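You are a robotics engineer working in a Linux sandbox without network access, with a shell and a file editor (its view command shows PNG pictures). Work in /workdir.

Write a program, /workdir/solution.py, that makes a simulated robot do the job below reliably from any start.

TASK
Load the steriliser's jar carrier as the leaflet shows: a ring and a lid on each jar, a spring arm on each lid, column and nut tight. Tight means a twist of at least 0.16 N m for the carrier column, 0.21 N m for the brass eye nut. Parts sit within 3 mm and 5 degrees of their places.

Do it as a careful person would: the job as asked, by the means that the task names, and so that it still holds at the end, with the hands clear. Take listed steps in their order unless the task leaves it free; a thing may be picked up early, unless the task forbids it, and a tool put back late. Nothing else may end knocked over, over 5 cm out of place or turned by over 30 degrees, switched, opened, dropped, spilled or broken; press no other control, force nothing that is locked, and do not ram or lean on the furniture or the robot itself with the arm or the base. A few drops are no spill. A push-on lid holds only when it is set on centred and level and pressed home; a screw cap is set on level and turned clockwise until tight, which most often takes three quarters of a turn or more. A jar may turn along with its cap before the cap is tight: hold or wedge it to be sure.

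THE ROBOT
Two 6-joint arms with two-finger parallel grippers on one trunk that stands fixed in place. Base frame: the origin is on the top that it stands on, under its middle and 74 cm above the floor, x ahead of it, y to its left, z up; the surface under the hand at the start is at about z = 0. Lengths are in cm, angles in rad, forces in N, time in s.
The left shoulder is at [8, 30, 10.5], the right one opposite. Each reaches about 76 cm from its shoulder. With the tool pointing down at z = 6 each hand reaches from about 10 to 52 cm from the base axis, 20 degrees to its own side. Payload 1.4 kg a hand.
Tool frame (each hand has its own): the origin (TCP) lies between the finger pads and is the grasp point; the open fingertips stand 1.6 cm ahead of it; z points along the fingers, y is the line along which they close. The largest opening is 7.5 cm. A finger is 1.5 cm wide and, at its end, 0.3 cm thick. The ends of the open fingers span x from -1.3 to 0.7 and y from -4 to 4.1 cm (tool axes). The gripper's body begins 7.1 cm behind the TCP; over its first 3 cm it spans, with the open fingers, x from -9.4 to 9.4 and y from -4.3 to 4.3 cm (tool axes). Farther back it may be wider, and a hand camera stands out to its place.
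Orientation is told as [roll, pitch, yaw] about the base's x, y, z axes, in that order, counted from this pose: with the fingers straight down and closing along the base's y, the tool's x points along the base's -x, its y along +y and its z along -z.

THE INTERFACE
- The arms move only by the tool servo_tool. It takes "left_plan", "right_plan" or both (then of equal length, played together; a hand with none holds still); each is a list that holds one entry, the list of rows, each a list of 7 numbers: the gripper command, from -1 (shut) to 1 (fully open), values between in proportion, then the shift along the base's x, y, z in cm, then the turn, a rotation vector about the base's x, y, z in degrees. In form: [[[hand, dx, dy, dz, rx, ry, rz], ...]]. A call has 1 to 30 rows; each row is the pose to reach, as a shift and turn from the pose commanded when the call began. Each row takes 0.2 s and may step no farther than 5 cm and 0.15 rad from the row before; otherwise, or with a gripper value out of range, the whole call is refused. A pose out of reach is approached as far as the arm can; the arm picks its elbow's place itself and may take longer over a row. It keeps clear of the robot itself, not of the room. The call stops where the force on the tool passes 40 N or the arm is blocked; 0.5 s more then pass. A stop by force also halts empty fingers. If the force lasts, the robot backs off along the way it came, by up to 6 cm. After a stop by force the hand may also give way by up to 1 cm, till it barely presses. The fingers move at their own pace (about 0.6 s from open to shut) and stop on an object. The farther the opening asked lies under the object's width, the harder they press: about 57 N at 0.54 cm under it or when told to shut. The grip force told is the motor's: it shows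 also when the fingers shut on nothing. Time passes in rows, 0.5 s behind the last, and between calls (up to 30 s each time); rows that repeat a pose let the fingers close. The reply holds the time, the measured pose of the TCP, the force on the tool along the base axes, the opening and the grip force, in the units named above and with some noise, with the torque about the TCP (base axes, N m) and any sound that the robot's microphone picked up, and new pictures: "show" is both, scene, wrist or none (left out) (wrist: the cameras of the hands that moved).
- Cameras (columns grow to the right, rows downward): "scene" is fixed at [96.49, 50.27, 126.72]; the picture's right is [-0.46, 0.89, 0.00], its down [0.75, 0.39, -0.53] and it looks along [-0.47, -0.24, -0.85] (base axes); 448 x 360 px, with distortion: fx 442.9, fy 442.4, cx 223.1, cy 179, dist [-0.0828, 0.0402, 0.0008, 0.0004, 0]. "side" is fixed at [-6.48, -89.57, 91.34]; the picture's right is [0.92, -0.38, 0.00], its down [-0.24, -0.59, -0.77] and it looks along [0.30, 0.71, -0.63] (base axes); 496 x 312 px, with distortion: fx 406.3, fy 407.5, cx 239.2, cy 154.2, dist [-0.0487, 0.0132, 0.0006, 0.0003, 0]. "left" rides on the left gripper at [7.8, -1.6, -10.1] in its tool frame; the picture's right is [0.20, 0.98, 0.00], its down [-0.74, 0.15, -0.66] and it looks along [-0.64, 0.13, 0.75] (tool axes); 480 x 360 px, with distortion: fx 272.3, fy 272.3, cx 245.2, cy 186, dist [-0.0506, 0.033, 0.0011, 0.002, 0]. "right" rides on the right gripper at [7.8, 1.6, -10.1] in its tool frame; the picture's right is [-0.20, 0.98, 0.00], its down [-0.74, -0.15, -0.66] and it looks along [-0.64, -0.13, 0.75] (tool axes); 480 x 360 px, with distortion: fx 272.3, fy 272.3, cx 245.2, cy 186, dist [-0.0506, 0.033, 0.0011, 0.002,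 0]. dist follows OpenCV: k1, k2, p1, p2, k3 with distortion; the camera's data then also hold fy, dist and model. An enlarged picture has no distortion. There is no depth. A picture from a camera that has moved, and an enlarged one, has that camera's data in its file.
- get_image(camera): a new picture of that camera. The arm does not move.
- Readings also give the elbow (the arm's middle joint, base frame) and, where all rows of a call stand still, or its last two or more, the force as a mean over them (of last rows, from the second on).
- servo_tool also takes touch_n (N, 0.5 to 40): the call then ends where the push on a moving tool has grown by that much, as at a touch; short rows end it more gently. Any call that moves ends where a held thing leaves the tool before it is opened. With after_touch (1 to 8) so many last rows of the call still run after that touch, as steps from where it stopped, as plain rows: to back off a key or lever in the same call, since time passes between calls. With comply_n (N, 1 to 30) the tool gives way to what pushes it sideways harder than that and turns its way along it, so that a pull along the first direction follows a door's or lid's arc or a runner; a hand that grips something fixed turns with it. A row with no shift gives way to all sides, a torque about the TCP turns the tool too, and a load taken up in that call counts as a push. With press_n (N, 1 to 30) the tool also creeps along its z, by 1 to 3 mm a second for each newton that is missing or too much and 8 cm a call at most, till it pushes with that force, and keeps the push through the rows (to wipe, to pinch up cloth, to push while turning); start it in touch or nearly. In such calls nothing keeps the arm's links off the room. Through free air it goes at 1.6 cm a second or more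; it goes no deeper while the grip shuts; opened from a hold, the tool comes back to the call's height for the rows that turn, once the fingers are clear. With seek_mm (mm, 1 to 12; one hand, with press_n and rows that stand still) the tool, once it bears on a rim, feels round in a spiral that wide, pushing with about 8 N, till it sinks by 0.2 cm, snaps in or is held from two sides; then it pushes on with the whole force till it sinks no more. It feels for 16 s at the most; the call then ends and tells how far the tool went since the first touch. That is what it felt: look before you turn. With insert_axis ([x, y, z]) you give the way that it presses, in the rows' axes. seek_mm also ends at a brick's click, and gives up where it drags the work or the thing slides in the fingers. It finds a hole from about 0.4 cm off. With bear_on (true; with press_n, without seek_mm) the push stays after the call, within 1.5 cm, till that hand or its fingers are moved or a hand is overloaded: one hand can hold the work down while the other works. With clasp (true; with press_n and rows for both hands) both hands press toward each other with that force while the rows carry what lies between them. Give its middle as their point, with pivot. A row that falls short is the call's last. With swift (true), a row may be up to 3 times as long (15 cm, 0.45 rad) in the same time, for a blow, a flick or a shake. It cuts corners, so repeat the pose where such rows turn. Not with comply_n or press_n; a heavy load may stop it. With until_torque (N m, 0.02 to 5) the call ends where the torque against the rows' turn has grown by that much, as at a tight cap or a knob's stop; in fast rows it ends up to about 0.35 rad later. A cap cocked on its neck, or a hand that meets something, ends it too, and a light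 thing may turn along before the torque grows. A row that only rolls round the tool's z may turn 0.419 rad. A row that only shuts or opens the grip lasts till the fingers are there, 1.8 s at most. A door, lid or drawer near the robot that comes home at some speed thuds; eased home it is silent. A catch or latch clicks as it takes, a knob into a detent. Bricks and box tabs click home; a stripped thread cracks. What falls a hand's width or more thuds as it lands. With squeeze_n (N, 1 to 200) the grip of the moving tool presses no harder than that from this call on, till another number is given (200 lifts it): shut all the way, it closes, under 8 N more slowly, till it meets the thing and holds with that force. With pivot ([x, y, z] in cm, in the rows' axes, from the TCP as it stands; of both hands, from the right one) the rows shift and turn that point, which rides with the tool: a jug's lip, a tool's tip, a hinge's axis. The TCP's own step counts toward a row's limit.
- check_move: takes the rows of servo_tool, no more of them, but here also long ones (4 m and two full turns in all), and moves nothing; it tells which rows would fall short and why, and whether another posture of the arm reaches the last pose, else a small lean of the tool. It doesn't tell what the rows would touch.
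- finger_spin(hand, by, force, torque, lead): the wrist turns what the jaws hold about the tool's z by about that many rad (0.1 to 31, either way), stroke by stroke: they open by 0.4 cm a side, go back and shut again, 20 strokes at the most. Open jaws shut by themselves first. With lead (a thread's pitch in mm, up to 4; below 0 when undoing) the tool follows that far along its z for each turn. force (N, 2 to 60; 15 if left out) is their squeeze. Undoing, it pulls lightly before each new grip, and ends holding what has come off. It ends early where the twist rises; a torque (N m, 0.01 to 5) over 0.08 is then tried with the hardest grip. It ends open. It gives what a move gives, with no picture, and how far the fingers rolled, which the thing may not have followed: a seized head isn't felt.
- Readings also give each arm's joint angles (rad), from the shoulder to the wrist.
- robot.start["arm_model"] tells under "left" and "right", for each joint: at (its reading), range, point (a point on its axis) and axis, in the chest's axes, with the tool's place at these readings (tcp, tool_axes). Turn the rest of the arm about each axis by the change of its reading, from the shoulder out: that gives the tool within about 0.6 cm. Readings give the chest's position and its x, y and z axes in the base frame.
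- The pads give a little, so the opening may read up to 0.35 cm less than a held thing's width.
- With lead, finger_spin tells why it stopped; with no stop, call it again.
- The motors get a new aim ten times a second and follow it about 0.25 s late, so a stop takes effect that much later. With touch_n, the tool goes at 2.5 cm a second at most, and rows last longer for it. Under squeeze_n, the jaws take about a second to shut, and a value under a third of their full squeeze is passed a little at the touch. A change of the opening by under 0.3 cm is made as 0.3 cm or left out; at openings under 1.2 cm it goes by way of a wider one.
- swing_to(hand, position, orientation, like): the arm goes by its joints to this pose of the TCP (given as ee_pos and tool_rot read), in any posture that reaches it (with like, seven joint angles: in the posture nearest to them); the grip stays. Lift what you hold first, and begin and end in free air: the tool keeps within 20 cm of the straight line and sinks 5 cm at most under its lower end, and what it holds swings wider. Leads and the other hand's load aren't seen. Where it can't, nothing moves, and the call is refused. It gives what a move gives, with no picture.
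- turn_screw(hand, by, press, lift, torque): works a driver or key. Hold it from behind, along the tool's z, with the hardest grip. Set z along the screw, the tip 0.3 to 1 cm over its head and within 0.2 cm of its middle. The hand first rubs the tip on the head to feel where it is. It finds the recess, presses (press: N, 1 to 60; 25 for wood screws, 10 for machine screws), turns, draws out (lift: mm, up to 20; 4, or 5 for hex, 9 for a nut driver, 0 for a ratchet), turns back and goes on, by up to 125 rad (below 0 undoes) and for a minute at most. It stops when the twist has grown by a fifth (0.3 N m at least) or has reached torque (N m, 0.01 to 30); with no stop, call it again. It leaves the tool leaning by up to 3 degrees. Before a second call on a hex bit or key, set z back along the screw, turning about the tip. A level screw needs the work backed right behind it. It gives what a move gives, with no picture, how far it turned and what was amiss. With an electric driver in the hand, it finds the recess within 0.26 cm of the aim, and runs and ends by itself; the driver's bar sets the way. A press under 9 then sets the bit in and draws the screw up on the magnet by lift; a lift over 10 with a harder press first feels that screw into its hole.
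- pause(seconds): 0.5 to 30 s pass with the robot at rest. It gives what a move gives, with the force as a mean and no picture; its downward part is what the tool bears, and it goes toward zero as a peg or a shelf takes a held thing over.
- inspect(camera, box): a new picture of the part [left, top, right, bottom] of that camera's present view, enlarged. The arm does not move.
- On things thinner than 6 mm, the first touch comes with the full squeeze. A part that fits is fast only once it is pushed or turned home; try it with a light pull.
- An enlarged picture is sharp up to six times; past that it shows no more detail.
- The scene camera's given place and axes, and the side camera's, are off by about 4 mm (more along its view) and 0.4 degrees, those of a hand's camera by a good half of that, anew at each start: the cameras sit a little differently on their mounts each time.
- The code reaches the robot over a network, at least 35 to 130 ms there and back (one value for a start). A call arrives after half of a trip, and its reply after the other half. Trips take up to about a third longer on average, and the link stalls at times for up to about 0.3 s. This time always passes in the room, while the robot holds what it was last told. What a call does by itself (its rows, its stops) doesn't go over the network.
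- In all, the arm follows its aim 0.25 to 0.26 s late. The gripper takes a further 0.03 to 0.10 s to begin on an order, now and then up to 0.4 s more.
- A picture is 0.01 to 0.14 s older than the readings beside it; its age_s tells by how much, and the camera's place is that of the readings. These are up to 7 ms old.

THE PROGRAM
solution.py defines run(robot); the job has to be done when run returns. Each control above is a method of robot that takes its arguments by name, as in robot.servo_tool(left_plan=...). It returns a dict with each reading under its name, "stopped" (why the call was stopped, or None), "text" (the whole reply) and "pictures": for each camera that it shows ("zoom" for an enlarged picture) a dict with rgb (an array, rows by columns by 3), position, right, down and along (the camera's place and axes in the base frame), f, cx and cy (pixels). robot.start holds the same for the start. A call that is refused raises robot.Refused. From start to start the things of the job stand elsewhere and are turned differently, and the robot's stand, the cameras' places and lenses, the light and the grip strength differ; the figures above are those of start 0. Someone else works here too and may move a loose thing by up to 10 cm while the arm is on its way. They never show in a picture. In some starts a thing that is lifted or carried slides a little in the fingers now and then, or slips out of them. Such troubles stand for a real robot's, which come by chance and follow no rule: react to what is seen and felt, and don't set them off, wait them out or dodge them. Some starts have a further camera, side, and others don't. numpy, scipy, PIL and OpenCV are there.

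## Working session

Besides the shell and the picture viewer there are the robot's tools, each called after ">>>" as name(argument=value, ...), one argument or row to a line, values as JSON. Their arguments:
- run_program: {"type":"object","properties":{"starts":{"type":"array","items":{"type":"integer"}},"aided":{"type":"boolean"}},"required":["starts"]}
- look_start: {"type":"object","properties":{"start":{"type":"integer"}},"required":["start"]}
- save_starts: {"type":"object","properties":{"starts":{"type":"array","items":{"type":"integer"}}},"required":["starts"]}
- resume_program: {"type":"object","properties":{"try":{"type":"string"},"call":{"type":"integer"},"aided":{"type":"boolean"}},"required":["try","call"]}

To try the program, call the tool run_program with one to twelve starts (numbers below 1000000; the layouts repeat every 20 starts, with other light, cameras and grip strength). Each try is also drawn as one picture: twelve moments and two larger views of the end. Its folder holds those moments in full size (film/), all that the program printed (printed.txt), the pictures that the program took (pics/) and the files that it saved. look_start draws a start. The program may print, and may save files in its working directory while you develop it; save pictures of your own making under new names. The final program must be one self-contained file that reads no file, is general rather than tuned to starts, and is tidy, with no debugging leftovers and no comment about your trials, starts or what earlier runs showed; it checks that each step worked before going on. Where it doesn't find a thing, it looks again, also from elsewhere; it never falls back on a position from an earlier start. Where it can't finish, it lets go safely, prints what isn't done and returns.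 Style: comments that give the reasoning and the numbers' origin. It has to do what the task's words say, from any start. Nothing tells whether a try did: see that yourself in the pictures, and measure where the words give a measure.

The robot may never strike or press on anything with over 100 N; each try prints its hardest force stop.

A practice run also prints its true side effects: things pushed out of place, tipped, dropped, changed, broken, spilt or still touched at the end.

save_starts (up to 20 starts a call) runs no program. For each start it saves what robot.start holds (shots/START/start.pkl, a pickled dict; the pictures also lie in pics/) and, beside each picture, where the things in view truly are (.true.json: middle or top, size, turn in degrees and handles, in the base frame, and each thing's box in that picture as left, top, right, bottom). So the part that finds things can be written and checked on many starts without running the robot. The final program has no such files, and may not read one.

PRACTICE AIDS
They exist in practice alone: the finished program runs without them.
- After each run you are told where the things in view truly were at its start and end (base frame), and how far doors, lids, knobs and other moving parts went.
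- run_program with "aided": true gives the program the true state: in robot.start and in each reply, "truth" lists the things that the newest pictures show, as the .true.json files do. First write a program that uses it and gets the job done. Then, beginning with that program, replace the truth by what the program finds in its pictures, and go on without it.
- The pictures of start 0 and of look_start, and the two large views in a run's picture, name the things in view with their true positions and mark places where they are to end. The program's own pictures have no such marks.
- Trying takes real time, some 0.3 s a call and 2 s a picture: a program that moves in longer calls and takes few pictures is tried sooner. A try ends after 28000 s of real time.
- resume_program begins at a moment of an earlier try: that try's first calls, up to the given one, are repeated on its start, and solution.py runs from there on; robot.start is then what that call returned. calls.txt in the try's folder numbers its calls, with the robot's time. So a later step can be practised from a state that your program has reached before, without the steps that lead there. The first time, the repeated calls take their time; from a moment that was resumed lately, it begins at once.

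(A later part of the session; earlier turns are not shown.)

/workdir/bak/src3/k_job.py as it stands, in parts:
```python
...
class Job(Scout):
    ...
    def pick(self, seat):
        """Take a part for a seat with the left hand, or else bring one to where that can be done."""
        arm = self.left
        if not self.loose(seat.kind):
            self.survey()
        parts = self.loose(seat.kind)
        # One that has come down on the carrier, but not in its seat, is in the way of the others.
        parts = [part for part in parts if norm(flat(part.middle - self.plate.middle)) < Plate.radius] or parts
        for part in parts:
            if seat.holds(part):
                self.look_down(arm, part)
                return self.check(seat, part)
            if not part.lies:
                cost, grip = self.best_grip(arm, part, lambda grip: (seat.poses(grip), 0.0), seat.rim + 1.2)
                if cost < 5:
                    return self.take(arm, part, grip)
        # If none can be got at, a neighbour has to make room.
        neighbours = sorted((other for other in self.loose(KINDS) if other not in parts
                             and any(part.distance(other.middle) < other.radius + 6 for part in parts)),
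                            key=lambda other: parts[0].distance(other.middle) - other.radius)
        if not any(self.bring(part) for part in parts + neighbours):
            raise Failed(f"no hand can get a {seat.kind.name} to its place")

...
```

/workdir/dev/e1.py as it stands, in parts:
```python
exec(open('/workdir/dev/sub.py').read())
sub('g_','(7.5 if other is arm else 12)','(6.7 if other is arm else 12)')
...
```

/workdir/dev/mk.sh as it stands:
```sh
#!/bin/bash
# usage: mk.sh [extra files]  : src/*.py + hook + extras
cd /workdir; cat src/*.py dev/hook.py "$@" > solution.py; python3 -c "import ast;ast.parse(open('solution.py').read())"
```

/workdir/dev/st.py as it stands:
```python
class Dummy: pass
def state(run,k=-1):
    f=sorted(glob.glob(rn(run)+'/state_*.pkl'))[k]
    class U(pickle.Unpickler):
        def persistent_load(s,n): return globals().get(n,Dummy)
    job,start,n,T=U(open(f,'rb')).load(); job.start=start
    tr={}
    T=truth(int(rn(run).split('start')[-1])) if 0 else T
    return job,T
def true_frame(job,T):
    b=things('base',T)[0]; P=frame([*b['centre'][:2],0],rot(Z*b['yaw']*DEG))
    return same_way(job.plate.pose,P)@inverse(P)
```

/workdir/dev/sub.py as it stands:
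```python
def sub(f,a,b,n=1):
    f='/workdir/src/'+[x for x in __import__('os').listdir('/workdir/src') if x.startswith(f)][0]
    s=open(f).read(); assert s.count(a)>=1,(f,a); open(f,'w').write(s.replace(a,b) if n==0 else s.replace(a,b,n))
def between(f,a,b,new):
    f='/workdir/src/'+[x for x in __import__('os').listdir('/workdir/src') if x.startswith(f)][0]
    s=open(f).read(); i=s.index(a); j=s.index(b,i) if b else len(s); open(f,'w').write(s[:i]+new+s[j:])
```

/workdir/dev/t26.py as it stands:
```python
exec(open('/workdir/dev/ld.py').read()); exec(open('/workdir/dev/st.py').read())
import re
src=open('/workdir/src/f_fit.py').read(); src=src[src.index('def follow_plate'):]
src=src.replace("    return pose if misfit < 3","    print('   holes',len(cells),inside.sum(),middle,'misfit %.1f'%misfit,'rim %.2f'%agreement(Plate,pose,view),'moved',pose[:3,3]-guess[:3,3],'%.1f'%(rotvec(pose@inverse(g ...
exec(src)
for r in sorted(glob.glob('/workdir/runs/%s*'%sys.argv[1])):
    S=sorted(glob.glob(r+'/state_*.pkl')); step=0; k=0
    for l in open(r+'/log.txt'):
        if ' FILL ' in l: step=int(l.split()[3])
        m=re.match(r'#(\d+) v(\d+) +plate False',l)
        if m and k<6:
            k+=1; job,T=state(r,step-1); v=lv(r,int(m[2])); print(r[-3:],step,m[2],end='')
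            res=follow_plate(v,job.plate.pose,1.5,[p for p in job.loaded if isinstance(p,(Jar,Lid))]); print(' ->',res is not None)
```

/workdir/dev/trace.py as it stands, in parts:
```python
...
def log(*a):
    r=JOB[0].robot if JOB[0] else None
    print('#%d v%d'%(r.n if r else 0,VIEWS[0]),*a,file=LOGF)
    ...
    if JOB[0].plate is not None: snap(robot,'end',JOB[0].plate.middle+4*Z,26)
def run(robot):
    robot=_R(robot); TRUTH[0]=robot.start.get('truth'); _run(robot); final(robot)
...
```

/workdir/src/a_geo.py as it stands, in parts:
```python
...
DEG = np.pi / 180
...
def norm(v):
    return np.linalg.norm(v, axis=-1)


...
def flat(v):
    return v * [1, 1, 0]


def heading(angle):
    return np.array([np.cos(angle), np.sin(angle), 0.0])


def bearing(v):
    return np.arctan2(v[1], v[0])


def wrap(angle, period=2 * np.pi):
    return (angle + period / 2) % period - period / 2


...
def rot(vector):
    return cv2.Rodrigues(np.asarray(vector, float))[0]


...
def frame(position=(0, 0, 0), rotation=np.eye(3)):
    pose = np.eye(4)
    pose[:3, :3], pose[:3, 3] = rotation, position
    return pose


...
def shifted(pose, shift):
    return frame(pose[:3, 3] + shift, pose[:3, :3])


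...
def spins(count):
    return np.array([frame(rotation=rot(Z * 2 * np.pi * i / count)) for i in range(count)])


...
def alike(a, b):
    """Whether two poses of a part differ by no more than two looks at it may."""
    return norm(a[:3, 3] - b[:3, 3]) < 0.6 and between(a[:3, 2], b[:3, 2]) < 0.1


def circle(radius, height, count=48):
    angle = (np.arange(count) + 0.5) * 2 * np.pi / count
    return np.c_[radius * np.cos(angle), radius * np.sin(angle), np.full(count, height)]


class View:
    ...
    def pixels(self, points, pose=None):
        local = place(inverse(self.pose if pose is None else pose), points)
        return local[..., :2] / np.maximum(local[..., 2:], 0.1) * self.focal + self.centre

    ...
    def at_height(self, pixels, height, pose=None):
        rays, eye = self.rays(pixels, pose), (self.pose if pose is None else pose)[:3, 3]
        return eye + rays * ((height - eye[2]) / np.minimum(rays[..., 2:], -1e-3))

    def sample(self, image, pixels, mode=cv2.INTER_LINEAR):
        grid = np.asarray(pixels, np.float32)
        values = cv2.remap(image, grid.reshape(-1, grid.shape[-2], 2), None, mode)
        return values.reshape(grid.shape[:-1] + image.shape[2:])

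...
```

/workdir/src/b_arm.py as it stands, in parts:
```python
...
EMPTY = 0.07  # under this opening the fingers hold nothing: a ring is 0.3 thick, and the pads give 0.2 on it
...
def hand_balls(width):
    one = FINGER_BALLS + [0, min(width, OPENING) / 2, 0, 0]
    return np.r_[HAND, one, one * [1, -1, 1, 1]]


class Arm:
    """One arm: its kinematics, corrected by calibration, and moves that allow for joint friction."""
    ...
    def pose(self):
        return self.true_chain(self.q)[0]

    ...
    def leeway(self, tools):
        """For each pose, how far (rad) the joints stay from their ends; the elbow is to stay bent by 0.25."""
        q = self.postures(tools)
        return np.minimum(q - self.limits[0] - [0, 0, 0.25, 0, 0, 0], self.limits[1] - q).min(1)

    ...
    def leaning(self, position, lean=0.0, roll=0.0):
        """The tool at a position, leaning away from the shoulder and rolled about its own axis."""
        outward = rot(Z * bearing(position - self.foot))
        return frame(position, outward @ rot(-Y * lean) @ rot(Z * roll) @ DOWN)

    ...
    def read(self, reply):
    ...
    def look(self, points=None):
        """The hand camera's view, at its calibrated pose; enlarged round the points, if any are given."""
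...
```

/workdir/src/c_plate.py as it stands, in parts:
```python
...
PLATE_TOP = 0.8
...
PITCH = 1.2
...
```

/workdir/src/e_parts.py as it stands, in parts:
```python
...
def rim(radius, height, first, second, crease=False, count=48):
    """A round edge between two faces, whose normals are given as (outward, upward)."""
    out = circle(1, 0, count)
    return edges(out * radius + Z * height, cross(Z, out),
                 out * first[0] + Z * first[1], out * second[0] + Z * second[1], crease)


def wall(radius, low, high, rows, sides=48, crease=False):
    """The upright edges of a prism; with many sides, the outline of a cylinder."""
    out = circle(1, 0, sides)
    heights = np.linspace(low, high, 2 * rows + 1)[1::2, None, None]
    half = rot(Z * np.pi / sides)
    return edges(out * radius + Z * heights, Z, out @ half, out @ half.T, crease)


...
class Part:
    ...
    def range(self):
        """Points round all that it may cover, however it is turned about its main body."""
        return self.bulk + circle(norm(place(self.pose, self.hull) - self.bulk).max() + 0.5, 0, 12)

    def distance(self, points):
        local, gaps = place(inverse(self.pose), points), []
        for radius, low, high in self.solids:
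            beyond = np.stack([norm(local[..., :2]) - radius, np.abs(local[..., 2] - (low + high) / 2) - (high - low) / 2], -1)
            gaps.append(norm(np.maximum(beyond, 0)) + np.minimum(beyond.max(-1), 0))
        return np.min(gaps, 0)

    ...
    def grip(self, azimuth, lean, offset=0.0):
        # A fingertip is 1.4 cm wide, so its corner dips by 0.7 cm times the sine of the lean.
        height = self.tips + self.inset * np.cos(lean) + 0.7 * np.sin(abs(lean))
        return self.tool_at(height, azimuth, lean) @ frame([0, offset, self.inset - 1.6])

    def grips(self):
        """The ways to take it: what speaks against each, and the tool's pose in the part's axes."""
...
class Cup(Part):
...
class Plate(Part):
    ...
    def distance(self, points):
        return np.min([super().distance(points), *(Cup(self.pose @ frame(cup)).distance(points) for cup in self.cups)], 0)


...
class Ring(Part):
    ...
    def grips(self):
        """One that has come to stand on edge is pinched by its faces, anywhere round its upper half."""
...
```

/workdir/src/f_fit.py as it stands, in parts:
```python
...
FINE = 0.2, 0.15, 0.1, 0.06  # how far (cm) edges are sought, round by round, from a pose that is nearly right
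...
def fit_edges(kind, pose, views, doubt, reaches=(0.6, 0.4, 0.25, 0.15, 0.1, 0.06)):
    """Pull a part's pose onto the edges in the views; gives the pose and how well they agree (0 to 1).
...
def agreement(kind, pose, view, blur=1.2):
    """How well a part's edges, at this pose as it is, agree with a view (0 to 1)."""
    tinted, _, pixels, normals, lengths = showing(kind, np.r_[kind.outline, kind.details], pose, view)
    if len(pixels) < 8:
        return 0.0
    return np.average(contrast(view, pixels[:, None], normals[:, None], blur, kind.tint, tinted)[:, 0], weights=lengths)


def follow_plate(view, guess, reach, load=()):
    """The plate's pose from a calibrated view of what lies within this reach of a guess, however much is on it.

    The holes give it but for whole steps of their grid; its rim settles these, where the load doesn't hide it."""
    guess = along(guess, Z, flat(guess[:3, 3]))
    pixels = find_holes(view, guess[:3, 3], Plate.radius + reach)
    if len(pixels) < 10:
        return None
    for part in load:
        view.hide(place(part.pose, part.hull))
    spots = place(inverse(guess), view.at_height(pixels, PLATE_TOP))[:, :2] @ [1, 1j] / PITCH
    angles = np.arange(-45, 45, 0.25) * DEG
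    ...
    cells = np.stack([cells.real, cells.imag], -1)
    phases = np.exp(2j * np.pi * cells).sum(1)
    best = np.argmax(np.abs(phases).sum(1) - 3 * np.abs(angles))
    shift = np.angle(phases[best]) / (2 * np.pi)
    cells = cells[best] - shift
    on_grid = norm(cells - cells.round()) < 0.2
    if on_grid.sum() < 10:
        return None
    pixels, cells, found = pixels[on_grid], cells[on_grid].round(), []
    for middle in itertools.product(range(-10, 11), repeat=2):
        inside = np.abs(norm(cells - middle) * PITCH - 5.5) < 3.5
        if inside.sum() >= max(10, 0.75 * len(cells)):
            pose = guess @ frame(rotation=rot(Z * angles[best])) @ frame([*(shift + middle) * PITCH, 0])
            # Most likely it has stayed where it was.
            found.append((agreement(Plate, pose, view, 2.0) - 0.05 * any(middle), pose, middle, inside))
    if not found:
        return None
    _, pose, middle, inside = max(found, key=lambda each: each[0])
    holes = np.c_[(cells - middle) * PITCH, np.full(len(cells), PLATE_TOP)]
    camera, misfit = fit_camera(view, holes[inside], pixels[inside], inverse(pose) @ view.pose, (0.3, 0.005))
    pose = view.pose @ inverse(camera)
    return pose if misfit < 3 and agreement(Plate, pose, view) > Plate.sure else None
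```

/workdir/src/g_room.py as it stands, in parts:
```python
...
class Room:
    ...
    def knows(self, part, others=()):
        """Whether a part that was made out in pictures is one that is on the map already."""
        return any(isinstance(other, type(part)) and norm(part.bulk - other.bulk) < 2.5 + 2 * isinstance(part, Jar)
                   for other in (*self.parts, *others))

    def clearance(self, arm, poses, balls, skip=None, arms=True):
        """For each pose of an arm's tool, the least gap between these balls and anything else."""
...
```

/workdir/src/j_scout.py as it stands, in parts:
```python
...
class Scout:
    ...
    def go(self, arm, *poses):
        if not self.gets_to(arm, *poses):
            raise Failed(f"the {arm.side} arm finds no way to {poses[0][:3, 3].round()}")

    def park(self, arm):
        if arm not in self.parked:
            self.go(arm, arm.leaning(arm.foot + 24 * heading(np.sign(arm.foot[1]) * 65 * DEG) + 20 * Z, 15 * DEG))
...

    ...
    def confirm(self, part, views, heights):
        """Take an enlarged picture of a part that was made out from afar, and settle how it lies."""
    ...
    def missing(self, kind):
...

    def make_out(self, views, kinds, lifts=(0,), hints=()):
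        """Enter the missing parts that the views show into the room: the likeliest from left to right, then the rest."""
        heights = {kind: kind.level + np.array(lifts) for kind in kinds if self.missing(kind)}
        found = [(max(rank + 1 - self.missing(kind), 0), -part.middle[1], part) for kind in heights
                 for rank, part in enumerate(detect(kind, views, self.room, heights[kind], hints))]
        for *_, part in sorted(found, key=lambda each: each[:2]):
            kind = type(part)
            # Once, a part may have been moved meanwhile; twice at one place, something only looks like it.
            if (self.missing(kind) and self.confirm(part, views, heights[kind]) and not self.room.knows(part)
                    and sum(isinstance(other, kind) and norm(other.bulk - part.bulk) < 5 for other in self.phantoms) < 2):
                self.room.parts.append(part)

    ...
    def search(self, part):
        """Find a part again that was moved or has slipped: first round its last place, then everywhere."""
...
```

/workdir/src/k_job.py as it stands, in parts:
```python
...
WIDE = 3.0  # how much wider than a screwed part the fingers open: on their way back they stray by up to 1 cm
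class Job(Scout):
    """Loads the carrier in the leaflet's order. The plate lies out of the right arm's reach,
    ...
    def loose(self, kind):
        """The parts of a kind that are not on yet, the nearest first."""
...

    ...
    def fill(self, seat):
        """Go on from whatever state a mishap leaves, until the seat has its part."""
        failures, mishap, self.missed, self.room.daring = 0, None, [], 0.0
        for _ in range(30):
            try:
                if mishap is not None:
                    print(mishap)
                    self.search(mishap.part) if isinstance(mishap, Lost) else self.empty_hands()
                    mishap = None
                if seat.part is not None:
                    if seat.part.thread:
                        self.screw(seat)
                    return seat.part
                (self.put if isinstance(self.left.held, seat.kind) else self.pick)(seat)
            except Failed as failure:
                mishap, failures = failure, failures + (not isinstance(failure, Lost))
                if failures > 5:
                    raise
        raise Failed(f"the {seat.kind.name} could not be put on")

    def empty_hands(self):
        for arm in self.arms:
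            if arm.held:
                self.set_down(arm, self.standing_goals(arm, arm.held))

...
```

```bash
cd /workdir; cat src/a_geo.py
```

```text
import itertools

import cv2
import numpy as np
from scipy.optimize import least_squares
from scipy.sparse.csgraph import dijkstra
from scipy.spatial import cKDTree
from scipy.spatial.transform import Rotation

X, Y, Z = np.eye(3)
DEG = np.pi / 180
DOWN = np.diag([-1.0, 1.0, -1.0])  # the tool's axes at roll = pitch = yaw = 0
inverse = np.linalg.inv


class Failed(Exception):
    """A step could not be done; the text says which."""


class Lost(Failed):
    """A part is not where it was thought to be: it was moved, or it slipped from the fingers."""

    def __init__(self, part):
        super().__init__(f"the {part.name} is not where it was")
        self.part = part


# ---------------------------------------------------------------- geometry

def norm(v):
    return np.linalg.norm(v, axis=-1)


def unit(v):
    return v / np.maximum(norm(v), 1e-12)[..., None]


def cross(a, b):
    return a[..., [1, 2, 0]] * b[..., [2, 0, 1]] - a[..., [2, 0, 1]] * b[..., [1, 2, 0]]


def flat(v):
    return v * [1, 1, 0]


def heading(angle):
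    return np.array([np.cos(angle), np.sin(angle), 0.0])


def bearing(v):
    return np.arctan2(v[1], v[0])


def wrap(angle, period=2 * np.pi):
    return (angle + period / 2) % period - period / 2


def between(a, b):
    return np.arctan2(norm(cross(a, b)), a @ b)


def rot(vector):
    return cv2.Rodrigues(np.asarray(vector, float))[0]


def rotvec(matrix):
    return cv2.Rodrigues(np.ascontiguousarray(matrix[:3, :3]))[0].ravel()


def swing(a, b):
    """The shortest rotation that takes direction a to direction b."""
    return rot(unit(cross(a, b)) * between(a, b))


def frame(position=(0, 0, 0), rotation=np.eye(3)):
    pose = np.eye(4)
    pose[:3, :3], pose[:3, 3] = rotation, position
    return pose


def place(pose, points):
    return np.asarray(points, float) @ pose[:3, :3].T + pose[:3, 3]


def place_all(poses, points):
    poses = np.asarray(poses)
    return points @ poses[:, :3, :3].transpose(0, 2, 1) + poses[:, None, :3, 3]


def shifted(pose, shift):
    return frame(pose[:3, 3] + shift, pose[:3, :3])


def turned(pose, rotation, pivot):
    return frame(pivot - rotation @ pivot, rotation) @ pose


def drawn_back(tools, back, up=0.0):
    """Tool poses moved back along their own z, and upward."""
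    tools = np.array(tools)
    tools[..., :3, 3] += up * Z - back * tools[..., :3, 2]
    return tools


def along(pose, axis, position):
    """The pose with its z swung onto an axis by the shortest way, at a new position."""
    return frame(position, swing(pose[:3, 2], axis) @ pose[:3, :3])


def spins(count):
    return np.array([frame(rotation=rot(Z * 2 * np.pi * i / count)) for i in range(count)])


def end_for_end(length):
    """The pose that swaps the origin with the point this far along z."""
    return frame(Z * length, rot(X * np.pi))


def nudged(pose, step):
    """The pose after a small shift and turn (6 numbers) in its own axes."""
    return pose @ frame(step[:3], rot(step[3:6]))


def blend(a, b, share):
    turn = rot(rotvec(b[:3, :3] @ a[:3, :3].T) * share)
    return frame(a[:3, 3] + (b[:3, 3] - a[:3, 3]) * share, turn @ a[:3, :3])


def alike(a, b):
    """Whether two poses of a part differ by no more than two looks at it may."""
    return norm(a[:3, 3] - b[:3, 3]) < 0.6 and between(a[:3, 2], b[:3, 2]) < 0.1


def circle(radius, height, count=48):
    angle = (np.arange(count) + 0.5) * 2 * np.pi / count
    return np.c_[radius * np.cos(angle), radius * np.sin(angle), np.full(count, height)]


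class View:
    """A picture, freed of lens distortion, with the pose of its camera."""

    def __init__(self, picture):
        self.focal = np.array([picture["f"], picture.get("fy", picture["f"])])
        self.centre = np.array([picture["cx"], picture["cy"]])
        self.rgb = np.ascontiguousarray(picture["rgb"])
        if "dist" in picture:
            lens = np.diag([*self.focal, 1.0])
            lens[:2, 2] = self.centre
            maps = cv2.initUndistortRectifyMap(lens, np.asarray(picture["dist"], float), None, lens,
                                               self.rgb.shape[1::-1], cv2.CV_32FC1)
            self.rgb = cv2.remap(self.rgb, *maps, cv2.INTER_CUBIC, borderMode=cv2.BORDER_REPLICATE)
        axes = np.c_[picture["right"], picture["down"], picture["along"]]
        self.pose = frame(picture["position"], Rotation.from_matrix(axes).as_matrix())
        self.size = np.array(self.rgb.shape[1::-1])
        self.free = np.ones(self.rgb.shape[:2], np.uint8)  # 0 where the hand hides the room
        self.slopes = {}

    def pixels(self, points, pose=None):
        local = place(inverse(self.pose if pose is None else pose), points)
        return local[..., :2] / np.maximum(local[..., 2:], 0.1) * self.focal + self.centre

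    def rays(self, pixels, pose=None):
        local = (np.asarray(pixels, float) - self.centre) / self.focal
        local = np.concatenate([local, np.ones_like(local[..., :1])], -1)
        return local @ (self.pose if pose is None else pose)[:3, :3].T

    def at_height(self, pixels, height, pose=None):
        rays, eye = self.rays(pixels, pose), (self.pose if pose is None else pose)[:3, 3]
        return eye + rays * ((height - eye[2]) / np.minimum(rays[..., 2:], -1e-3))

    def sample(self, image, pixels, mode=cv2.INTER_LINEAR):
        grid = np.asarray(pixels, np.float32)
        values = cv2.remap(image, grid.reshape(-1, grid.shape[-2], 2), None, mode)
        return values.reshape(grid.shape[:-1] + image.shape[2:])

    def hide(self, corners):
        cv2.fillConvexPoly(self.free, cv2.convexHull(self.pixels(corners).round().astype(np.int32)), 0)

    def sees(self, pixels):
        return self.sample(self.free, pixels, cv2.INTER_NEAREST) > 0

    def from_above(self, middle, half, step):
        """The level square round a point as seen from above: colours, what of it shows, points."""
        side = np.arange(-half, half + step / 2, step)
        points = np.stack(np.broadcast_arrays(middle[0] + side[None], middle[1] + side[:, None], middle[2]), -1)
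        pixels = self.pixels(points)
        return self.sample(self.rgb, pixels), self.sees(pixels), points
```

```bash
cd /workdir; python3 - <<'E'
exec(open('dev/sub.py').read())
sub('f_',"""    pixels, cells, found = pixels[on_grid], cells[on_grid].round(), []
""","""    pixels, cells, found = pixels[on_grid], cells[on_grid].round(), []
    # A plate that is moved leaves its grid within 3 mm and 2 degrees of the old one only once in a hundred times.
    stayed = lambda middle: norm(shift + middle) * PITCH < 0.3 and abs(angles[best]) < 2 * DEG
""")
sub('f_',"""            # Most likely it has stayed where it was.
            found.append((agreement(Plate, pose, view, 2.0) - 0.05 * any(middle), pose, middle, inside))""",
"""            found.append((agreement(Plate, pose, view, 2.0) - 0.05 * any(middle) + 0.1 * stayed(middle), pose, middle, inside))""")
sub('f_',"    return pose if misfit < 3 and agreement(Plate, pose, view) > Plate.sure else None","    return pose if misfit < 3 and (stayed(middle) or agreement(Plate, pose, view) > Plate.sure) else None")
sub('f_',"its rim settles these, where the load doesn't hide it.","its rim settles these, where load and glare don't hide it.")
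sub('k_',"""                    print(mishap)
                    self.search(mishap.part) if isinstance(mishap, Lost) else self.empty_hands()
""","""                    self.recover(mishap)
""")
sub('k_',"""    def empty_hands(self):""","""    def recover(self, mishap):
        print(mishap)
        before = self.plate.pose
        if isinstance(mishap, Lost):
            self.search(mishap.part)
        # A plate that is found where it was had only been hidden, which another grip may mend.
        if not isinstance(mishap, Lost) or (mishap.part is self.plate and alike(before, self.plate.pose)):
            self.empty_hands()

    def empty_hands(self):""")
E
python3 dev/t26.py 058 | grep holes; for r in 153 155 158 159 160 162; do echo == $r; grep -B3 -A8 "!!" runs/058_start$r/log.txt | grep "!!\|confirm\|stopped\|SURVEY" | cut -c1-150; done; grep -c "took False" runs/058*/log.txt | tr '\n' ' '; grep -h "NUDGE\|check.*False" runs/058*/log.txt
```

```text
152 5 106   holes 19 19 (0, 0) misfit 0.3 rim 0.24 moved [0.09 0.03 0.02] 0.0 -> True
152 5 111   holes 19 19 (0, 0) misfit 0.3 rim 0.21 moved [0.11 0.11 0.  ] 0.2 -> True
152 5 114   holes 18 18 (0, 0) misfit 0.5 rim 0.20 moved [0.13 0.09 0.05] 0.3 -> True
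152 5 116   holes 20 20 (0, 0) misfit 0.4 rim 0.21 moved [0.14 0.14 0.03] 0.4 -> True
152 5 119   holes 13 13 (0, 0) misfit 0.5 rim 0.18 moved [0.08 0.05 0.02] 0.1 -> True
152 5 121   holes 18 18 (0, 0) misfit 0.4 rim 0.18 moved [0.14 0.1  0.04] 0.2 -> True
157 14 177   holes 19 19 (0, 0) misfit 1.0 rim 0.20 moved [ 0.1  -0.02 -0.01] -0.1 -> True
160 14 195   holes 21 21 (0, 0) misfit 0.6 rim 0.18 moved [ 0.14  0.09 -0.  ] 0.3 -> True
160 15 212   holes 10 10 (0, 0) misfit 0.2 rim 0.57 moved [-0.03 -0.01  0.  ] -0.1 -> True
== 153
#514 v137 !! take Lost the ring is not where it was
#529 v143   confirm ring True 0.87 [ 26.25 -20.29   1.94] moved 0.2 tilt 0.7 err [ 0.01 -0.25  0.14] true tilt 0
== 155
#139 v58    [servo_tool stopped: stopped in row 6 (left hand): the held thing left the tool; the commanded pose is now the measured one]
#139 v58 !! line Lost the column is not where it was
#153 v64   confirm column True 0.66 [18.29 34.83  1.32] moved 0.1 tilt 90.5 err [-0.07  0.27 -0.08] true tilt 90
== 158
#419 v107    [servo_tool stopped: stopped in row 10 (left hand): the held thing left the tool; the commanded pose is now the measured one]
#419 v107 !! lower Lost the jar is not where it was
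#432 v113   confirm jar True 0.56 [44.29 53.14  4.21] moved 0.2 tilt 0.5 err [-0.13  0.25 -0.09] true tilt 0
#533 v139    [servo_tool stopped: stopped in row 12 (left hand): the held thing left the tool; the commanded pose is now the measured one]
#533 v139    [call 533 text: left joints allow a turn about the tool's z of: [2.793, -1.396] heard: thud stopped in row 12 (left hand): the held thing
#533 v139 !! hook Lost the ring is not where it was
#547 v145   confirm ring True 0.83 [27.33 10.05  0.77] moved 1.0 tilt 12.9 err [0.07 0.04 0.07] true tilt 12
#678 v179 !! take Lost the lid is not where it was
#695 v185   confirm lid False 0.04 [41.19 35.79  3.08] moved 1.3 tilt 90.2 err [ 6.41  7.99 -4.72] true tilt 0
#698 v186   confirm lid True 0.40 [35.49 -5.75  1.39] moved 0.2 tilt 0.1 err [ 0.36 -0.06 -0.11] true tilt 0
== 159
#510 v133    [servo_tool stopped: stopped in row 12 (left hand): the held thing left the tool; the commanded pose is now the measured one]
#510 v133 !! hook Lost the ring is not where it was
#524 v139   confirm ring True 0.87 [29.16  2.    1.51] moved 0.3 tilt 11.0 err [ 0.12 -0.11  0.01] true tilt 11
== 160
#511 v133    [servo_tool stopped: stopped in row 4 (left hand): the held thing left the tool; the commanded pose is now the measured one]
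#511 v133 !! edge_to Lost the ring is not where it was
#525 v139   confirm ring True 0.81 [22.87  9.44  7.43] moved 0.7 tilt 13.5 err [ 0.07 -0.   -0.07] true tilt 13
== 162
#347 v90    [servo_tool stopped: stopped in row 18 (left hand): the held thing left the tool; the commanded pose is now the measured one]
#347 v90 !! lower Lost the jar is not where it was
#361 v96   confirm jar True 0.56 [30.5  37.31  4.04] moved 0.1 tilt 0.3 err [-0.14  0.13 -0.26] true tilt 0
#635 v175 !! take Lost the lid is not where it was
#651 v181   confirm lid True 0.40 [41.37 -2.84  1.34] moved 0.1 tilt 0.2 err [ 0.23  0.08 -0.16] true tilt 0
#697 v192    [servo_tool stopped: stopped in row 10 (right hand): the held thing left the tool; the commanded pose is now the measured one]
#697 v192 !! set_down Lost the lid is not where it was
#711 v198   confirm lid False 0.12 [32.41 27.46  2.93] moved 0.9 tilt 93.8 err [-7.03  3.78 -4.87] true tilt 0
#714 v199   confirm lid True 0.40 [ 37.47 -18.93   1.49] moved 0.1 tilt 0.4 err [ 0.32 -0.11 -0.01] true tilt 0
runs/058_start152/log.txt:1 runs/058_start153/log.txt:0 runs/058_start154/log.txt:0 runs/058_start155/log.txt:0 runs/058_start156/log.txt:0 runs/058_start157/log.txt:0 runs/058_start158/log.txt:1 runs/058_start159/log.txt:0 runs/058_start160/log.txt:1 runs/058_start161/log.txt:0 runs/058_start162/log.txt:0 runs/058_start163/log.txt:0 #525 v139  NUDGE [ 0.05 -0.16  0.44] [-0.   -0.23  0.97]
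```

```bash
cd /workdir; cat src/d_calibrate.py; cat src/*.py > /tmp/s.py; python3 - <<'E'
import ast,re
s=open('/tmp/s.py').read(); t=ast.parse(s)
names=set()
for n in ast.walk(t):
    if isinstance(n,(ast.FunctionDef,ast.ClassDef)): names.add(n.name)
    if isinstance(n,ast.Name) and isinstance(n.ctx,ast.Store): names.add(n.id)
    if isinstance(n,ast.Attribute) and isinstance(n.ctx,ast.Store): names.add(n.attr)
    if isinstance(n,ast.arg): names.add(n.arg)
print([n for n in names if len(re.findall(r'\b%s\b'%n,s))<2])
print(max(map(len,s.split('\n'))), sum(len(l)>125 for l in s.split('\n')), sum(len(l)>120 for l in s.split('\n')))
E
python3 -m pyflakes /tmp/s.py 2>&1 | head; grep -n "rays(\|at_height(\|\.force\|wrap(" /tmp/s.py
```

```text
def calibrate(arm, views, plate=None):
    """Fit the arm's errors and its camera's mount to views of the plate; gives its pose and the misfit (cm).

    Each view carries the camera's pose among the plate's holes, which owes nothing to the readings.
    A given plate pose is kept, which puts both arms into one frame."""
    # The camera's mount is off by 2 mm and a quarter of a degree, says the data sheet.
    expected = np.r_[ERROR_SPREAD, [0.15] * 3, [0.004] * 3, [5, 5, 0.3] if plate is None else [1e-3, 1e-3, 1e-5]]
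    if plate is None:
        plate = frame(flat(views[0].plate[:3, 3]), rot(Z * bearing(views[0].plate[:3, 0])))
    measured = [inverse(same_way(view.plate, plate)) @ view.pose for view in views]

    def unpack(scaled):
        values = scaled * expected
        return (USUAL_ERRORS + values[:-9], nudged(np.eye(4), values[-9:-3]),
                nudged(plate, [*values[-3:-1], 0, 0, 0, values[-1]]))

    def misfit(scaled):
        errors, mount, where = unpack(scaled)
        rows = []
        for view, camera in zip(views, measured):
            tool = arm.true_chain(view.q, errors)[0]
            seen = where @ camera @ inverse(view.on_tool @ mount)
            rows += [(tool[:3, 3] - seen[:3, 3]) / 0.05, rotvec(tool @ inverse(seen)) / (0.12 * DEG)]
        return np.r_[np.ravel(rows), scaled]

    fit = least_squares(misfit, np.zeros(len(expected)), max_nfev=15)
    arm.errors, arm.mount, where = unpack(fit.x)
    return where, 0.05 * np.sqrt(np.mean(fit.fun[:-len(expected)] ** 2))


def same_way(pose, like):
    """The pose of a thing with four equal sides, counted from the side that is nearest to another pose's."""
    quarters = round(wrap(bearing(like[:3, 0]) - bearing(pose[:3, 0])) / (np.pi / 2))
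    return pose @ frame(rotation=rot(Z * quarters * np.pi / 2))
[]
130 10 30
python3.13: No module named pyflakes
54:def wrap(angle, period=2 * np.pi):
162:    def rays(self, pixels, pose=None):
167:    def at_height(self, pixels, height, pose=None):
168:        rays, eye = self.rays(pixels, pose), (self.pose if pose is None else pose)[:3, 3]
185:        points = np.stack(np.broadcast_arrays(middle[0] + side[None], middle[1] + side[:, None], middle[2]), -1)
345:        self.width, self.force = float(reading("width")), reading("wrist_force")
595:    grid = grow_grid(view.at_height(pixels, PLATE_TOP)[:, :2]) if len(pixels) > 30 else None
607:    seen = view.at_height(pixels, PLATE_TOP)[:, :2]
648:    quarters = round(wrap(bearing(like[:3, 0]) - bearing(pose[:3, 0])) / (np.pi / 2))
657:    columns = np.broadcast_arrays(*(np.asarray(a, float) for a in (points, tangents, first, second)))
1175:    spots = place(inverse(guess), view.at_height(pixels, PLATE_TOP))[:, :2] @ [1, 1j] / PITCH
1212:    points = np.stack(np.broadcast_arrays(np.arange(-10, 72, step)[:, None], np.arange(-50, 88, step), 0.0), -1)
1398:    offsets = np.stack(np.broadcast_arrays(side[:, None], side, 0), -1)
```

```bash
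cd /workdir; python3 - <<'E'
exec(open('dev/sub.py').read())
sub('a_','import itertools\n','''"""Loads the steriliser's jar carrier in the leaflet's order: column, jars, rings, lids, spring, eye nut.

The parts have to be placed to about a millimetre, but the readings are off by several. So both arms
first calibrate themselves on the grid of holes in the carrier's plate, and every move allows for the
joints' friction. Parts are found by colour and shape in the hands' cameras and then fitted, edge by
edge, in enlarged pictures: before each grip, in the fingers, over the seat and after letting go.
Whatever turns out to have been moved or to have slipped is searched for and taken up again.

Lengths are in cm, angles in rad, forces in N; poses are 4 x 4 matrices in the base frame.
"""
import itertools
''')
between('a_',"def wrap(","def between","")
sub('d_',"    quarters = round(wrap(bearing(like[:3, 0]) - bearing(pose[:3, 0])) / (np.pi / 2))","    quarters = round((bearing(like[:3, 0]) - bearing(pose[:3, 0])) / (np.pi / 2))")
sub('d_',"# The camera's mount is off by 2 mm and a quarter of a degree, says the data sheet.","# By the robot's description, the camera's mount is off by 2 mm and a quarter of a degree.")
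between('a_',"    def rays(","    def sample(",'''    def at_height(self, pixels, height):
        local = (np.asarray(pixels, float) - self.centre) / self.focal
        rays, eye = np.c_[local, np.ones(len(local))] @ self.pose[:3, :3].T, self.pose[:3, 3]
        return eye + rays * ((height - eye[2]) / np.minimum(rays[:, 2:], -1e-3))

''')
sub('b_',"""        self.width, self.force = float(reading("width")), reading("wrist_force")
        self.torque = reading("ft_torque")
        self.reply = reply
        return reply
""","""        self.width, self.torque, self.reply = float(reading("width")), reading("ft_torque"), reply
""")
between('l_',"def run(robot)",None,'''def attempt(step, complaint):
    """Whatever goes wrong in a step, the hands still have to let go and get clear afterwards."""
    try:
        step()
    except Exception as failure:
        print(f"{complaint}: {failure}")
        return False
    return True


def run(robot):
    job = Job(robot)
    if all(attempt(step, "Not done") for step in (job.calibrate_arms, job.survey, job.load)):
        print("The carrier is loaded.")
    else:
        print("On the carrier so far:", ", ".join(part.name for part in job.loaded) or "nothing")
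    attempt(job.empty_hands, "Not set down")
    for arm in job.arms:
        attempt(lambda: job.park(arm), "Not parked")
''')
E
cat >> dev/hook.py <<'E'
Arm.force=property(lambda s:np.array(s.reply[s.side+'_wrist_force']))
_attempt=attempt
def attempt(step,c):
    def g():
        try: step()
        except Failed: raise
        except Exception:
            import traceback; print('CRASH',traceback.format_exc()); raise
    return _attempt(g,c)
E
cat src/*.py | awk 'length>122 {print length": "$0}'
```

```text
127:             beyond = np.stack([norm(local[..., :2]) - radius, np.abs(local[..., 2] - (low + high) / 2) - (high - low) / 2], -1)
125:     cups = np.array([[4.55, 4.55, PLATE_TOP], [-4.55, 4.55, PLATE_TOP], [-4.55, -4.55, PLATE_TOP], [4.55, -4.55, PLATE_TOP]])
130:     outline = np.r_[rim(2.33, filling[0], (0.87, -0.5), UNDER), wall(2.33, *filling, 10), rim(2.33, filling[1], (0.87, -0.5), UP)]
127:             found.append((agreement(Plate, pose, view, 2.0) - 0.05 * any(middle) + 0.1 * stayed(middle), pose, middle, inside))
123:             gaps += [self.ground.distance(points), np.maximum(to_tall, 0.9 + 0.06 * np.maximum(to_tall, -9)) + balls[:, 3]]
123:         The slack (cm) eases the limits at a high cost, so that a plan is not given up for the scatter of one more look."""
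124:             hand = np.minimum(*(self.clearance(arm, drawn_back(tools, back), balls[~tips], part, False) for back in (0, 3)))
129:     for direction, tilt, foot in itertools.product(np.arange(0, 360, 15) * DEG, np.arange(50, 90, 12) * DEG, (0, 0.6, 1.2, 1.8)):
126:         patches += [(strength, point - rise * Z) for strength, point in candidates(ColumnTop, views, heights + rise, allowed)]
126:         tools = np.array([arm.leaning(arm.foot + reach * heading(side * direction * DEG) + Z * height, lean * DEG, roll * DEG)
126:                               range(-75, 121, 15), (17, 24, 31, 38), ((15, 0), (19, 15), (23, 30)), (0, 55, -55, 105, -105))])
123:         worth = np.array([np.minimum(arm.sharpness(tool, points) / 7, 1) * self.random.uniform(0.85, 1) for tool in tools])
124:         offsets = np.r_[[0 * X], circle(2.5, 0, 6), circle(5, 0, 12)][:None if on_plate and isinstance(part, Column) else 1]
127:             pose, score = max((pose, score), *(fit_edges(kind, shifted(part.pose, offset), views, [0.2] * 3 + [0.01] * 3, FINE)
123:         costs += self.room.awkwardness(arm, tools, part, part.width + part.spare) + self.random.uniform(0, 0.1, len(costs))
130:         grips = [grip for cost, grip in type(part)(level).grips() if cost == 0 and 0.62 < -grip[2, 2] < 0.73]  # 45 and 50 degrees
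124:             # Friction leaves a stretched arm some millimetres high or low; aiming lower presses with a few newtons at most.
130:         tools = np.array([beside.pose @ beside.grip(bearing(low) + (side + turn) * DEG, lean * DEG) for side, turn, lean in ways])
```

```bash
cd /workdir; python3 - <<'E'
exec(open('dev/sub.py').read())
sub('e_',"""            beyond = np.stack([norm(local[..., :2]) - radius, np.abs(local[..., 2] - (low + high) / 2) - (high - low) / 2], -1)""",
"""            beyond = np.stack([norm(local[..., :2]) - radius, np.maximum(low - local[..., 2], local[..., 2] - high)], -1)""".replace("[norm(local[..., :2]) - radius, np.max","[norm(local[..., :2]) - radius,\n                               np.max"))
sub('e_',"np.array([[4.55, 4.55, PLATE_TOP], [-4.55, 4.55, PLATE_TOP], [-4.55, -4.55, PLATE_TOP], [4.55, -4.55, PLATE_TOP]])","np.array([[4.55 * x, 4.55 * y, PLATE_TOP] for x, y in ((1, 1), (-1, 1), (-1, -1), (1, -1))])")
sub('e_',"wall(2.33, *filling, 10), rim(","wall(2.33, *filling, 10),\n                    rim(")
sub('f_',"            found.append((agreement(Plate, pose, view, 2.0) - 0.05 * any(middle) + 0.1 * stayed(middle), pose, middle, inside))","            score = agreement(Plate, pose, view, 2.0) - 0.05 * any(middle) + 0.1 * stayed(middle)\n            found.append((score, pose, middle, inside))")
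sub('g_',"gaps += [self.ground.distance(points), np.maximum(","gaps += [self.ground.distance(points),\n                     np.maximum(")
sub('g_',"The slack (cm) eases the limits at a high cost, so that a plan is not given up for the scatter of one more look.","The slack (cm) eases the limits at a high cost, so that a plan outlasts the scatter of one more look.")
sub('g_',"balls[~tips], part, False) for back in (0, 3)))","balls[~tips], part, False)\n                                for back in (0, 3)))")
sub('i_',"""    for direction, tilt, foot in itertools.product(np.arange(0, 360, 15) * DEG, np.arange(50, 90, 12) * DEG, (0, 0.6, 1.2, 1.8)):
        pose = frame(Z * (foot + Ring.radius * np.sin(tilt)), rot(heading(direction) * tilt))""","""    for direction, tilt, foot in itertools.product(range(0, 360, 15), range(50, 90, 12), (0, 0.6, 1.2, 1.8)):
        pose = frame(Z * (foot + Ring.radius * np.sin(tilt * DEG)), rot(heading(direction * DEG) * tilt * DEG))""")
sub('i_',"patches += [(strength, point - rise * Z) for strength","patches += [(strength, point - rise * Z)\n                    for strength")
sub('j_',"""        tools = np.array([arm.leaning(arm.foot + reach * heading(side * direction * DEG) + Z * height, lean * DEG, roll * DEG)
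                          for direction, reach, (height, lean), roll in itertools.product(
                              range(-75, 121, 15), (17, 24, 31, 38), ((15, 0), (19, 15), (23, 30)), (0, 55, -55, 105, -105))])""",
"""        tools = np.array([arm.leaning(arm.foot + reach * heading(direction) + Z * height, lean * DEG, roll * DEG)
                          for direction in side * np.arange(-75, 121, 15) * DEG for reach in (17, 24, 31, 38)
                          for height, lean in ((15, 0), (19, 15), (23, 30)) for roll in (0, 55, -55, 105, -105)])""")
sub('j_',"self.random.uniform(0.85, 1) for tool in tools])","self.random.uniform(0.85, 1)\n                          for tool in tools])")
sub('j_',"        offsets = np.r_[[0 * X], circle(2.5, 0, 6), circle(5, 0, 12)][:None if on_plate and isinstance(part, Column) else 1]","        offsets = [0 * X] + [*circle(2.5, 0, 6), *circle(5, 0, 12)] * bool(on_plate and isinstance(part, Column))")
sub('j_',"""            pose, score = max((pose, score), *(fit_edges(kind, shifted(part.pose, offset), views, [0.2] * 3 + [0.01] * 3, FINE)
                                               for offset in (0 * X, *circle(0.2, 0, 6))), key=lambda fit: fit[1])""",
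"""            fits = [fit_edges(kind, shifted(part.pose, offset), views, [0.2] * 3 + [0.01] * 3, FINE)
                    for offset in (0 * X, *circle(0.2, 0, 6))]
            pose, score = max((pose, score), *fits, key=lambda fit: fit[1])""")
sub('k_',"part.width + part.spare) + self.random.uniform(0, 0.1, len(costs))","part.width + part.spare)\n        costs += self.random.uniform(0, 0.1, len(costs))")
sub('k_',"        grips = [grip for cost, grip in type(part)(level).grips() if cost == 0 and 0.62 < -grip[2, 2] < 0.73]  # 45 and 50 degrees","        # Grips at 45 to 50 degrees to its axis serve both lying and standing.\n        grips = [grip for cost, grip in type(part)(level).grips() if cost == 0 and 0.62 < -grip[2, 2] < 0.73]")
sub('k_',"# Friction leaves a stretched arm some millimetres high or low; aiming lower presses with a few newtons at most.","# Friction leaves a stretched arm millimetres high or low; aiming lower presses with a few newtons at most.")
sub('k_',"(side + turn) * DEG, lean * DEG) for side, turn, lean in ways])","(side + turn) * DEG, lean * DEG)\n                          for side, turn, lean in ways])")
E
cat src/*.py | awk 'length>120 {print length": "$0}'
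```

```text
122:         return np.min([super().distance(points), *(Cup(self.pose @ frame(cup)).distance(points) for cup in self.cups)], 0)
122:     index = np.nonzero(((first != second) | (first & second & (table[:, 12] > 0))) & (leaves <= np.maximum(enters, 0)))[0]
121:         """Joint angles along a short way to a posture, with 2 cm to everything if that can be; None if there is none."""
121:             cv2.fillConvexPoly(mats, (16 * cv2.boxPoints(cv2.minAreaRect(outline))).round().astype(np.int32), 1, shift=4)
121:         """Enter the missing parts that the views show into the room: the likeliest from left to right, then the rest."""
122:                     and sum(isinstance(other, kind) and norm(other.bulk - part.bulk) < 5 for other in self.phantoms) < 2):
121:         around = flat(part.middle) + 2 * Z + np.concatenate([circle(radius, 0, 4 * radius) for radius in (2, 6, 10, 14)])
122:         poses = np.array([frame(point + Z * part.base * np.sin(totter)) @ spin for point in points for spin in spins(24)])
121:             # It keeps the side that it lies on; from upside down, it comes to lie on the side that the fingers point to.
121:         if arm.width < EMPTY or abs(arm.width - part.width) > (0.3 if isinstance(part, Ring) and not part.lies else 0.6):
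122:             good = (arm.leeway(tools) > 0.15) & (self.room.clearance(arm, tools, hand_balls(part.width + WIDE), part) > 0)
122:         parts = sorted(self.loose(seat.kind), key=lambda part: norm(flat(part.middle - self.plate.middle)) > Plate.radius)
```

```bash
cd /workdir; python3 - <<'E'
exec(open('dev/sub.py').read())
sub('e_',"        return np.min([super().distance(points), *(Cup(self.pose @ frame(cup)).distance(points) for cup in self.cups)], 0)","        cups = [Cup(self.pose @ frame(cup)).distance(points) for cup in self.cups]\n        return np.min([super().distance(points), *cups], 0)")
sub('f_',"    index = np.nonzero(((first != second) | (first & second & (table[:, 12] > 0))) & (leaves <= np.maximum(enters, 0)))[0]","    facing = (first != second) | (first & second & (table[:, 12] > 0))\n    index = np.nonzero(facing & (leaves <= np.maximum(enters, 0)))[0]")
sub('g_',"with 2 cm to everything if that can be; None if there is none.","2 cm from everything if that can be; None if there is none.")
sub('i_',"            cv2.fillConvexPoly(mats, (16 * cv2.boxPoints(cv2.minAreaRect(outline))).round().astype(np.int32), 1, shift=4)","            corners = cv2.boxPoints(cv2.minAreaRect(outline))\n            cv2.fillConvexPoly(mats, (16 * corners).round().astype(np.int32), 1, shift=4)")
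sub('j_',"Enter the missing parts that the views show into the room:","Put the missing parts that the views show on the map:")
sub('j_',"""            if (self.missing(kind) and self.confirm(part, views, heights[kind]) and not self.room.knows(part)
                    and sum(isinstance(other, kind) and norm(other.bulk - part.bulk) < 5 for other in self.phantoms) < 2):
                self.room.parts.append(part)""","""            if self.missing(kind) and self.confirm(part, views, heights[kind]) and not self.room.knows(part):
                if sum(isinstance(other, kind) and norm(other.bulk - part.bulk) < 5 for other in self.phantoms) < 2:
                    self.room.parts.append(part)""")
sub('j_',"around = flat(part.middle) + 2 * Z + np.concatenate([circle(radius, 0, 4 * radius) for","around = flat(part.middle) + np.concatenate([circle(radius, 2, 4 * radius) for")
sub('k_',"        poses = np.array([frame(point + Z * part.base * np.sin(totter)) @ spin for point in points for spin in spins(24)])","        poses = np.array([frame(point) @ spin for point in points + Z * part.base * np.sin(totter) for spin in spins(24)])".replace("points + Z * part.base * np.sin(totter) for","points + Z * part.base * np.sin(totter)\n                          for"))
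sub('k_',"# It keeps the side that it lies on; from upside down, it comes to lie on the side that the fingers point to.","# It keeps the side that it lies on; from upside down, it comes to lie where the fingers point.")
sub('k_',"        if arm.width < EMPTY or abs(arm.width - part.width) > (0.3 if isinstance(part, Ring) and not part.lies else 0.6):","        # The pads give 0.35 cm; a ring's wall has to be told from its faces, though.\n        tolerance = 0.3 if isinstance(part, Ring) and not part.lies else 0.6\n        if arm.width < EMPTY or abs(arm.width - part.width) > tolerance:")
sub('k_',"            good = (arm.leeway(tools) > 0.15) & (self.room.clearance(arm, tools, hand_balls(part.width + WIDE), part) > 0)","            gaps = self.room.clearance(arm, tools, hand_balls(part.width + WIDE), part)\n            good = (arm.leeway(tools) > 0.15) & (gaps > 0)")
sub('k_',"        parts = sorted(self.loose(seat.kind), key=lambda part: norm(flat(part.middle - self.plate.middle)) > Plate.radius)","        parts = self.loose(seat.kind)\n        parts.sort(key=lambda part: norm(flat(part.middle - self.plate.middle)) > Plate.radius)")
E
cat src/*.py | awk 'length>120 {print length": "$0}'; bash dev/mk.sh dev/trace.py; cp -r src bak/src11
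cat > dev/sum.py <<'E'
import glob,sys,re
for r in sorted(glob.glob('/workdir/runs/%s*'%sys.argv[1])):
    t=open(r+'/log.txt').read()
    st=[(lambda s:(s.count('  stroke '),s.count('  tighten ')))(t[t.index(a):].split(b)[0]) for a,b in (('FILL 1 ','FILL 2 '),('FILL 15 ','ZZZ')) if a in t]
    print(r[-3:],st,'tookFalse',t.count('took False'),'nudge',t.count('NUDGE'),'checkFalse',len(re.findall('check.*False',t)),'seeFalse',len(re.findall('see .*False',t)),'confFalse',len(re.findall('confirm.*False',t)),'survey',t.count('SURVEY'),'cal',t.count('calibrated'),'guard',t.count('would meet'),'stops',re.findall(r'stopped: ([^\]]{0,70})',t.replace('torque','T')) and len([x for x in re.findall(r'servo_tool stopped: ([^\]]*)',t) if 'torque' not in x and 'left the tool' not in x]), [x[:60] for x in re.findall('!! (.*)',t)][:5])
E
python3 dev/sum.py 058
```

```text
152 [(7, 1)] tookFalse 1 nudge 0 checkFalse 0 seeFalse 0 confFalse 0 survey 1 cal 2 guard 0 stops 0 ['observe_seat Lost the carrier base is not where it was', 'observe_seat Lost the carrier base is not where it was', 'observe_seat Lost the carrier base is not where it was', 'observe_seat Lost the carrier base is not where it was', 'observe_seat Lost the carrier base is not where it was']
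153 [(7, 1), (9, 2)] tookFalse 0 nudge 0 checkFalse 0 seeFalse 0 confFalse 0 survey 1 cal 2 guard 0 stops 0 ['take Lost the ring is not where it was']
154 [(7, 1), (9, 3)] tookFalse 0 nudge 0 checkFalse 0 seeFalse 0 confFalse 0 survey 1 cal 2 guard 0 stops 0 []
155 [(7, 1), (8, 2)] tookFalse 0 nudge 0 checkFalse 0 seeFalse 0 confFalse 0 survey 1 cal 2 guard 0 stops 0 ['line Lost the column is not where it was']
156 [(6, 1), (8, 10)] tookFalse 0 nudge 0 checkFalse 0 seeFalse 0 confFalse 0 survey 1 cal 2 guard 0 stops 0 []
157 [(7, 1), (9, 2)] tookFalse 0 nudge 0 checkFalse 0 seeFalse 0 confFalse 0 survey 1 cal 2 guard 0 stops 0 []
158 [(7, 1), (8, 11)] tookFalse 1 nudge 0 checkFalse 0 seeFalse 1 confFalse 1 survey 1 cal 2 guard 0 stops 0 ['lower Lost the jar is not where it was', 'hook Lost the ring is not where it was', 'take Lost the lid is not where it was']
159 [(7, 1), (9, 2)] tookFalse 0 nudge 0 checkFalse 0 seeFalse 0 confFalse 0 survey 1 cal 2 guard 0 stops 0 ['hook Lost the ring is not where it was']
160 [(7, 1), (8, 3)] tookFalse 1 nudge 1 checkFalse 0 seeFalse 0 confFalse 0 survey 1 cal 2 guard 0 stops 0 ['edge_to Lost the ring is not where it was']
161 [(7, 1), (8, 2)] tookFalse 0 nudge 0 checkFalse 0 seeFalse 0 confFalse 0 survey 1 cal 2 guard 0 stops 0 []
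162 [(7, 1), (8, 2)] tookFalse 0 nudge 0 checkFalse 0 seeFalse 1 confFalse 1 survey 1 cal 2 guard 0 stops 0 ['lower Lost the jar is not where it was', 'take Lost the lid is not where it was', 'set_down Lost the lid is not where it was']
163 [(7, 1), (8, 4)] tookFalse 0 nudge 0 checkFalse 0 seeFalse 0 confFalse 0 survey 1 cal 2 guard 0 stops 0 []
```

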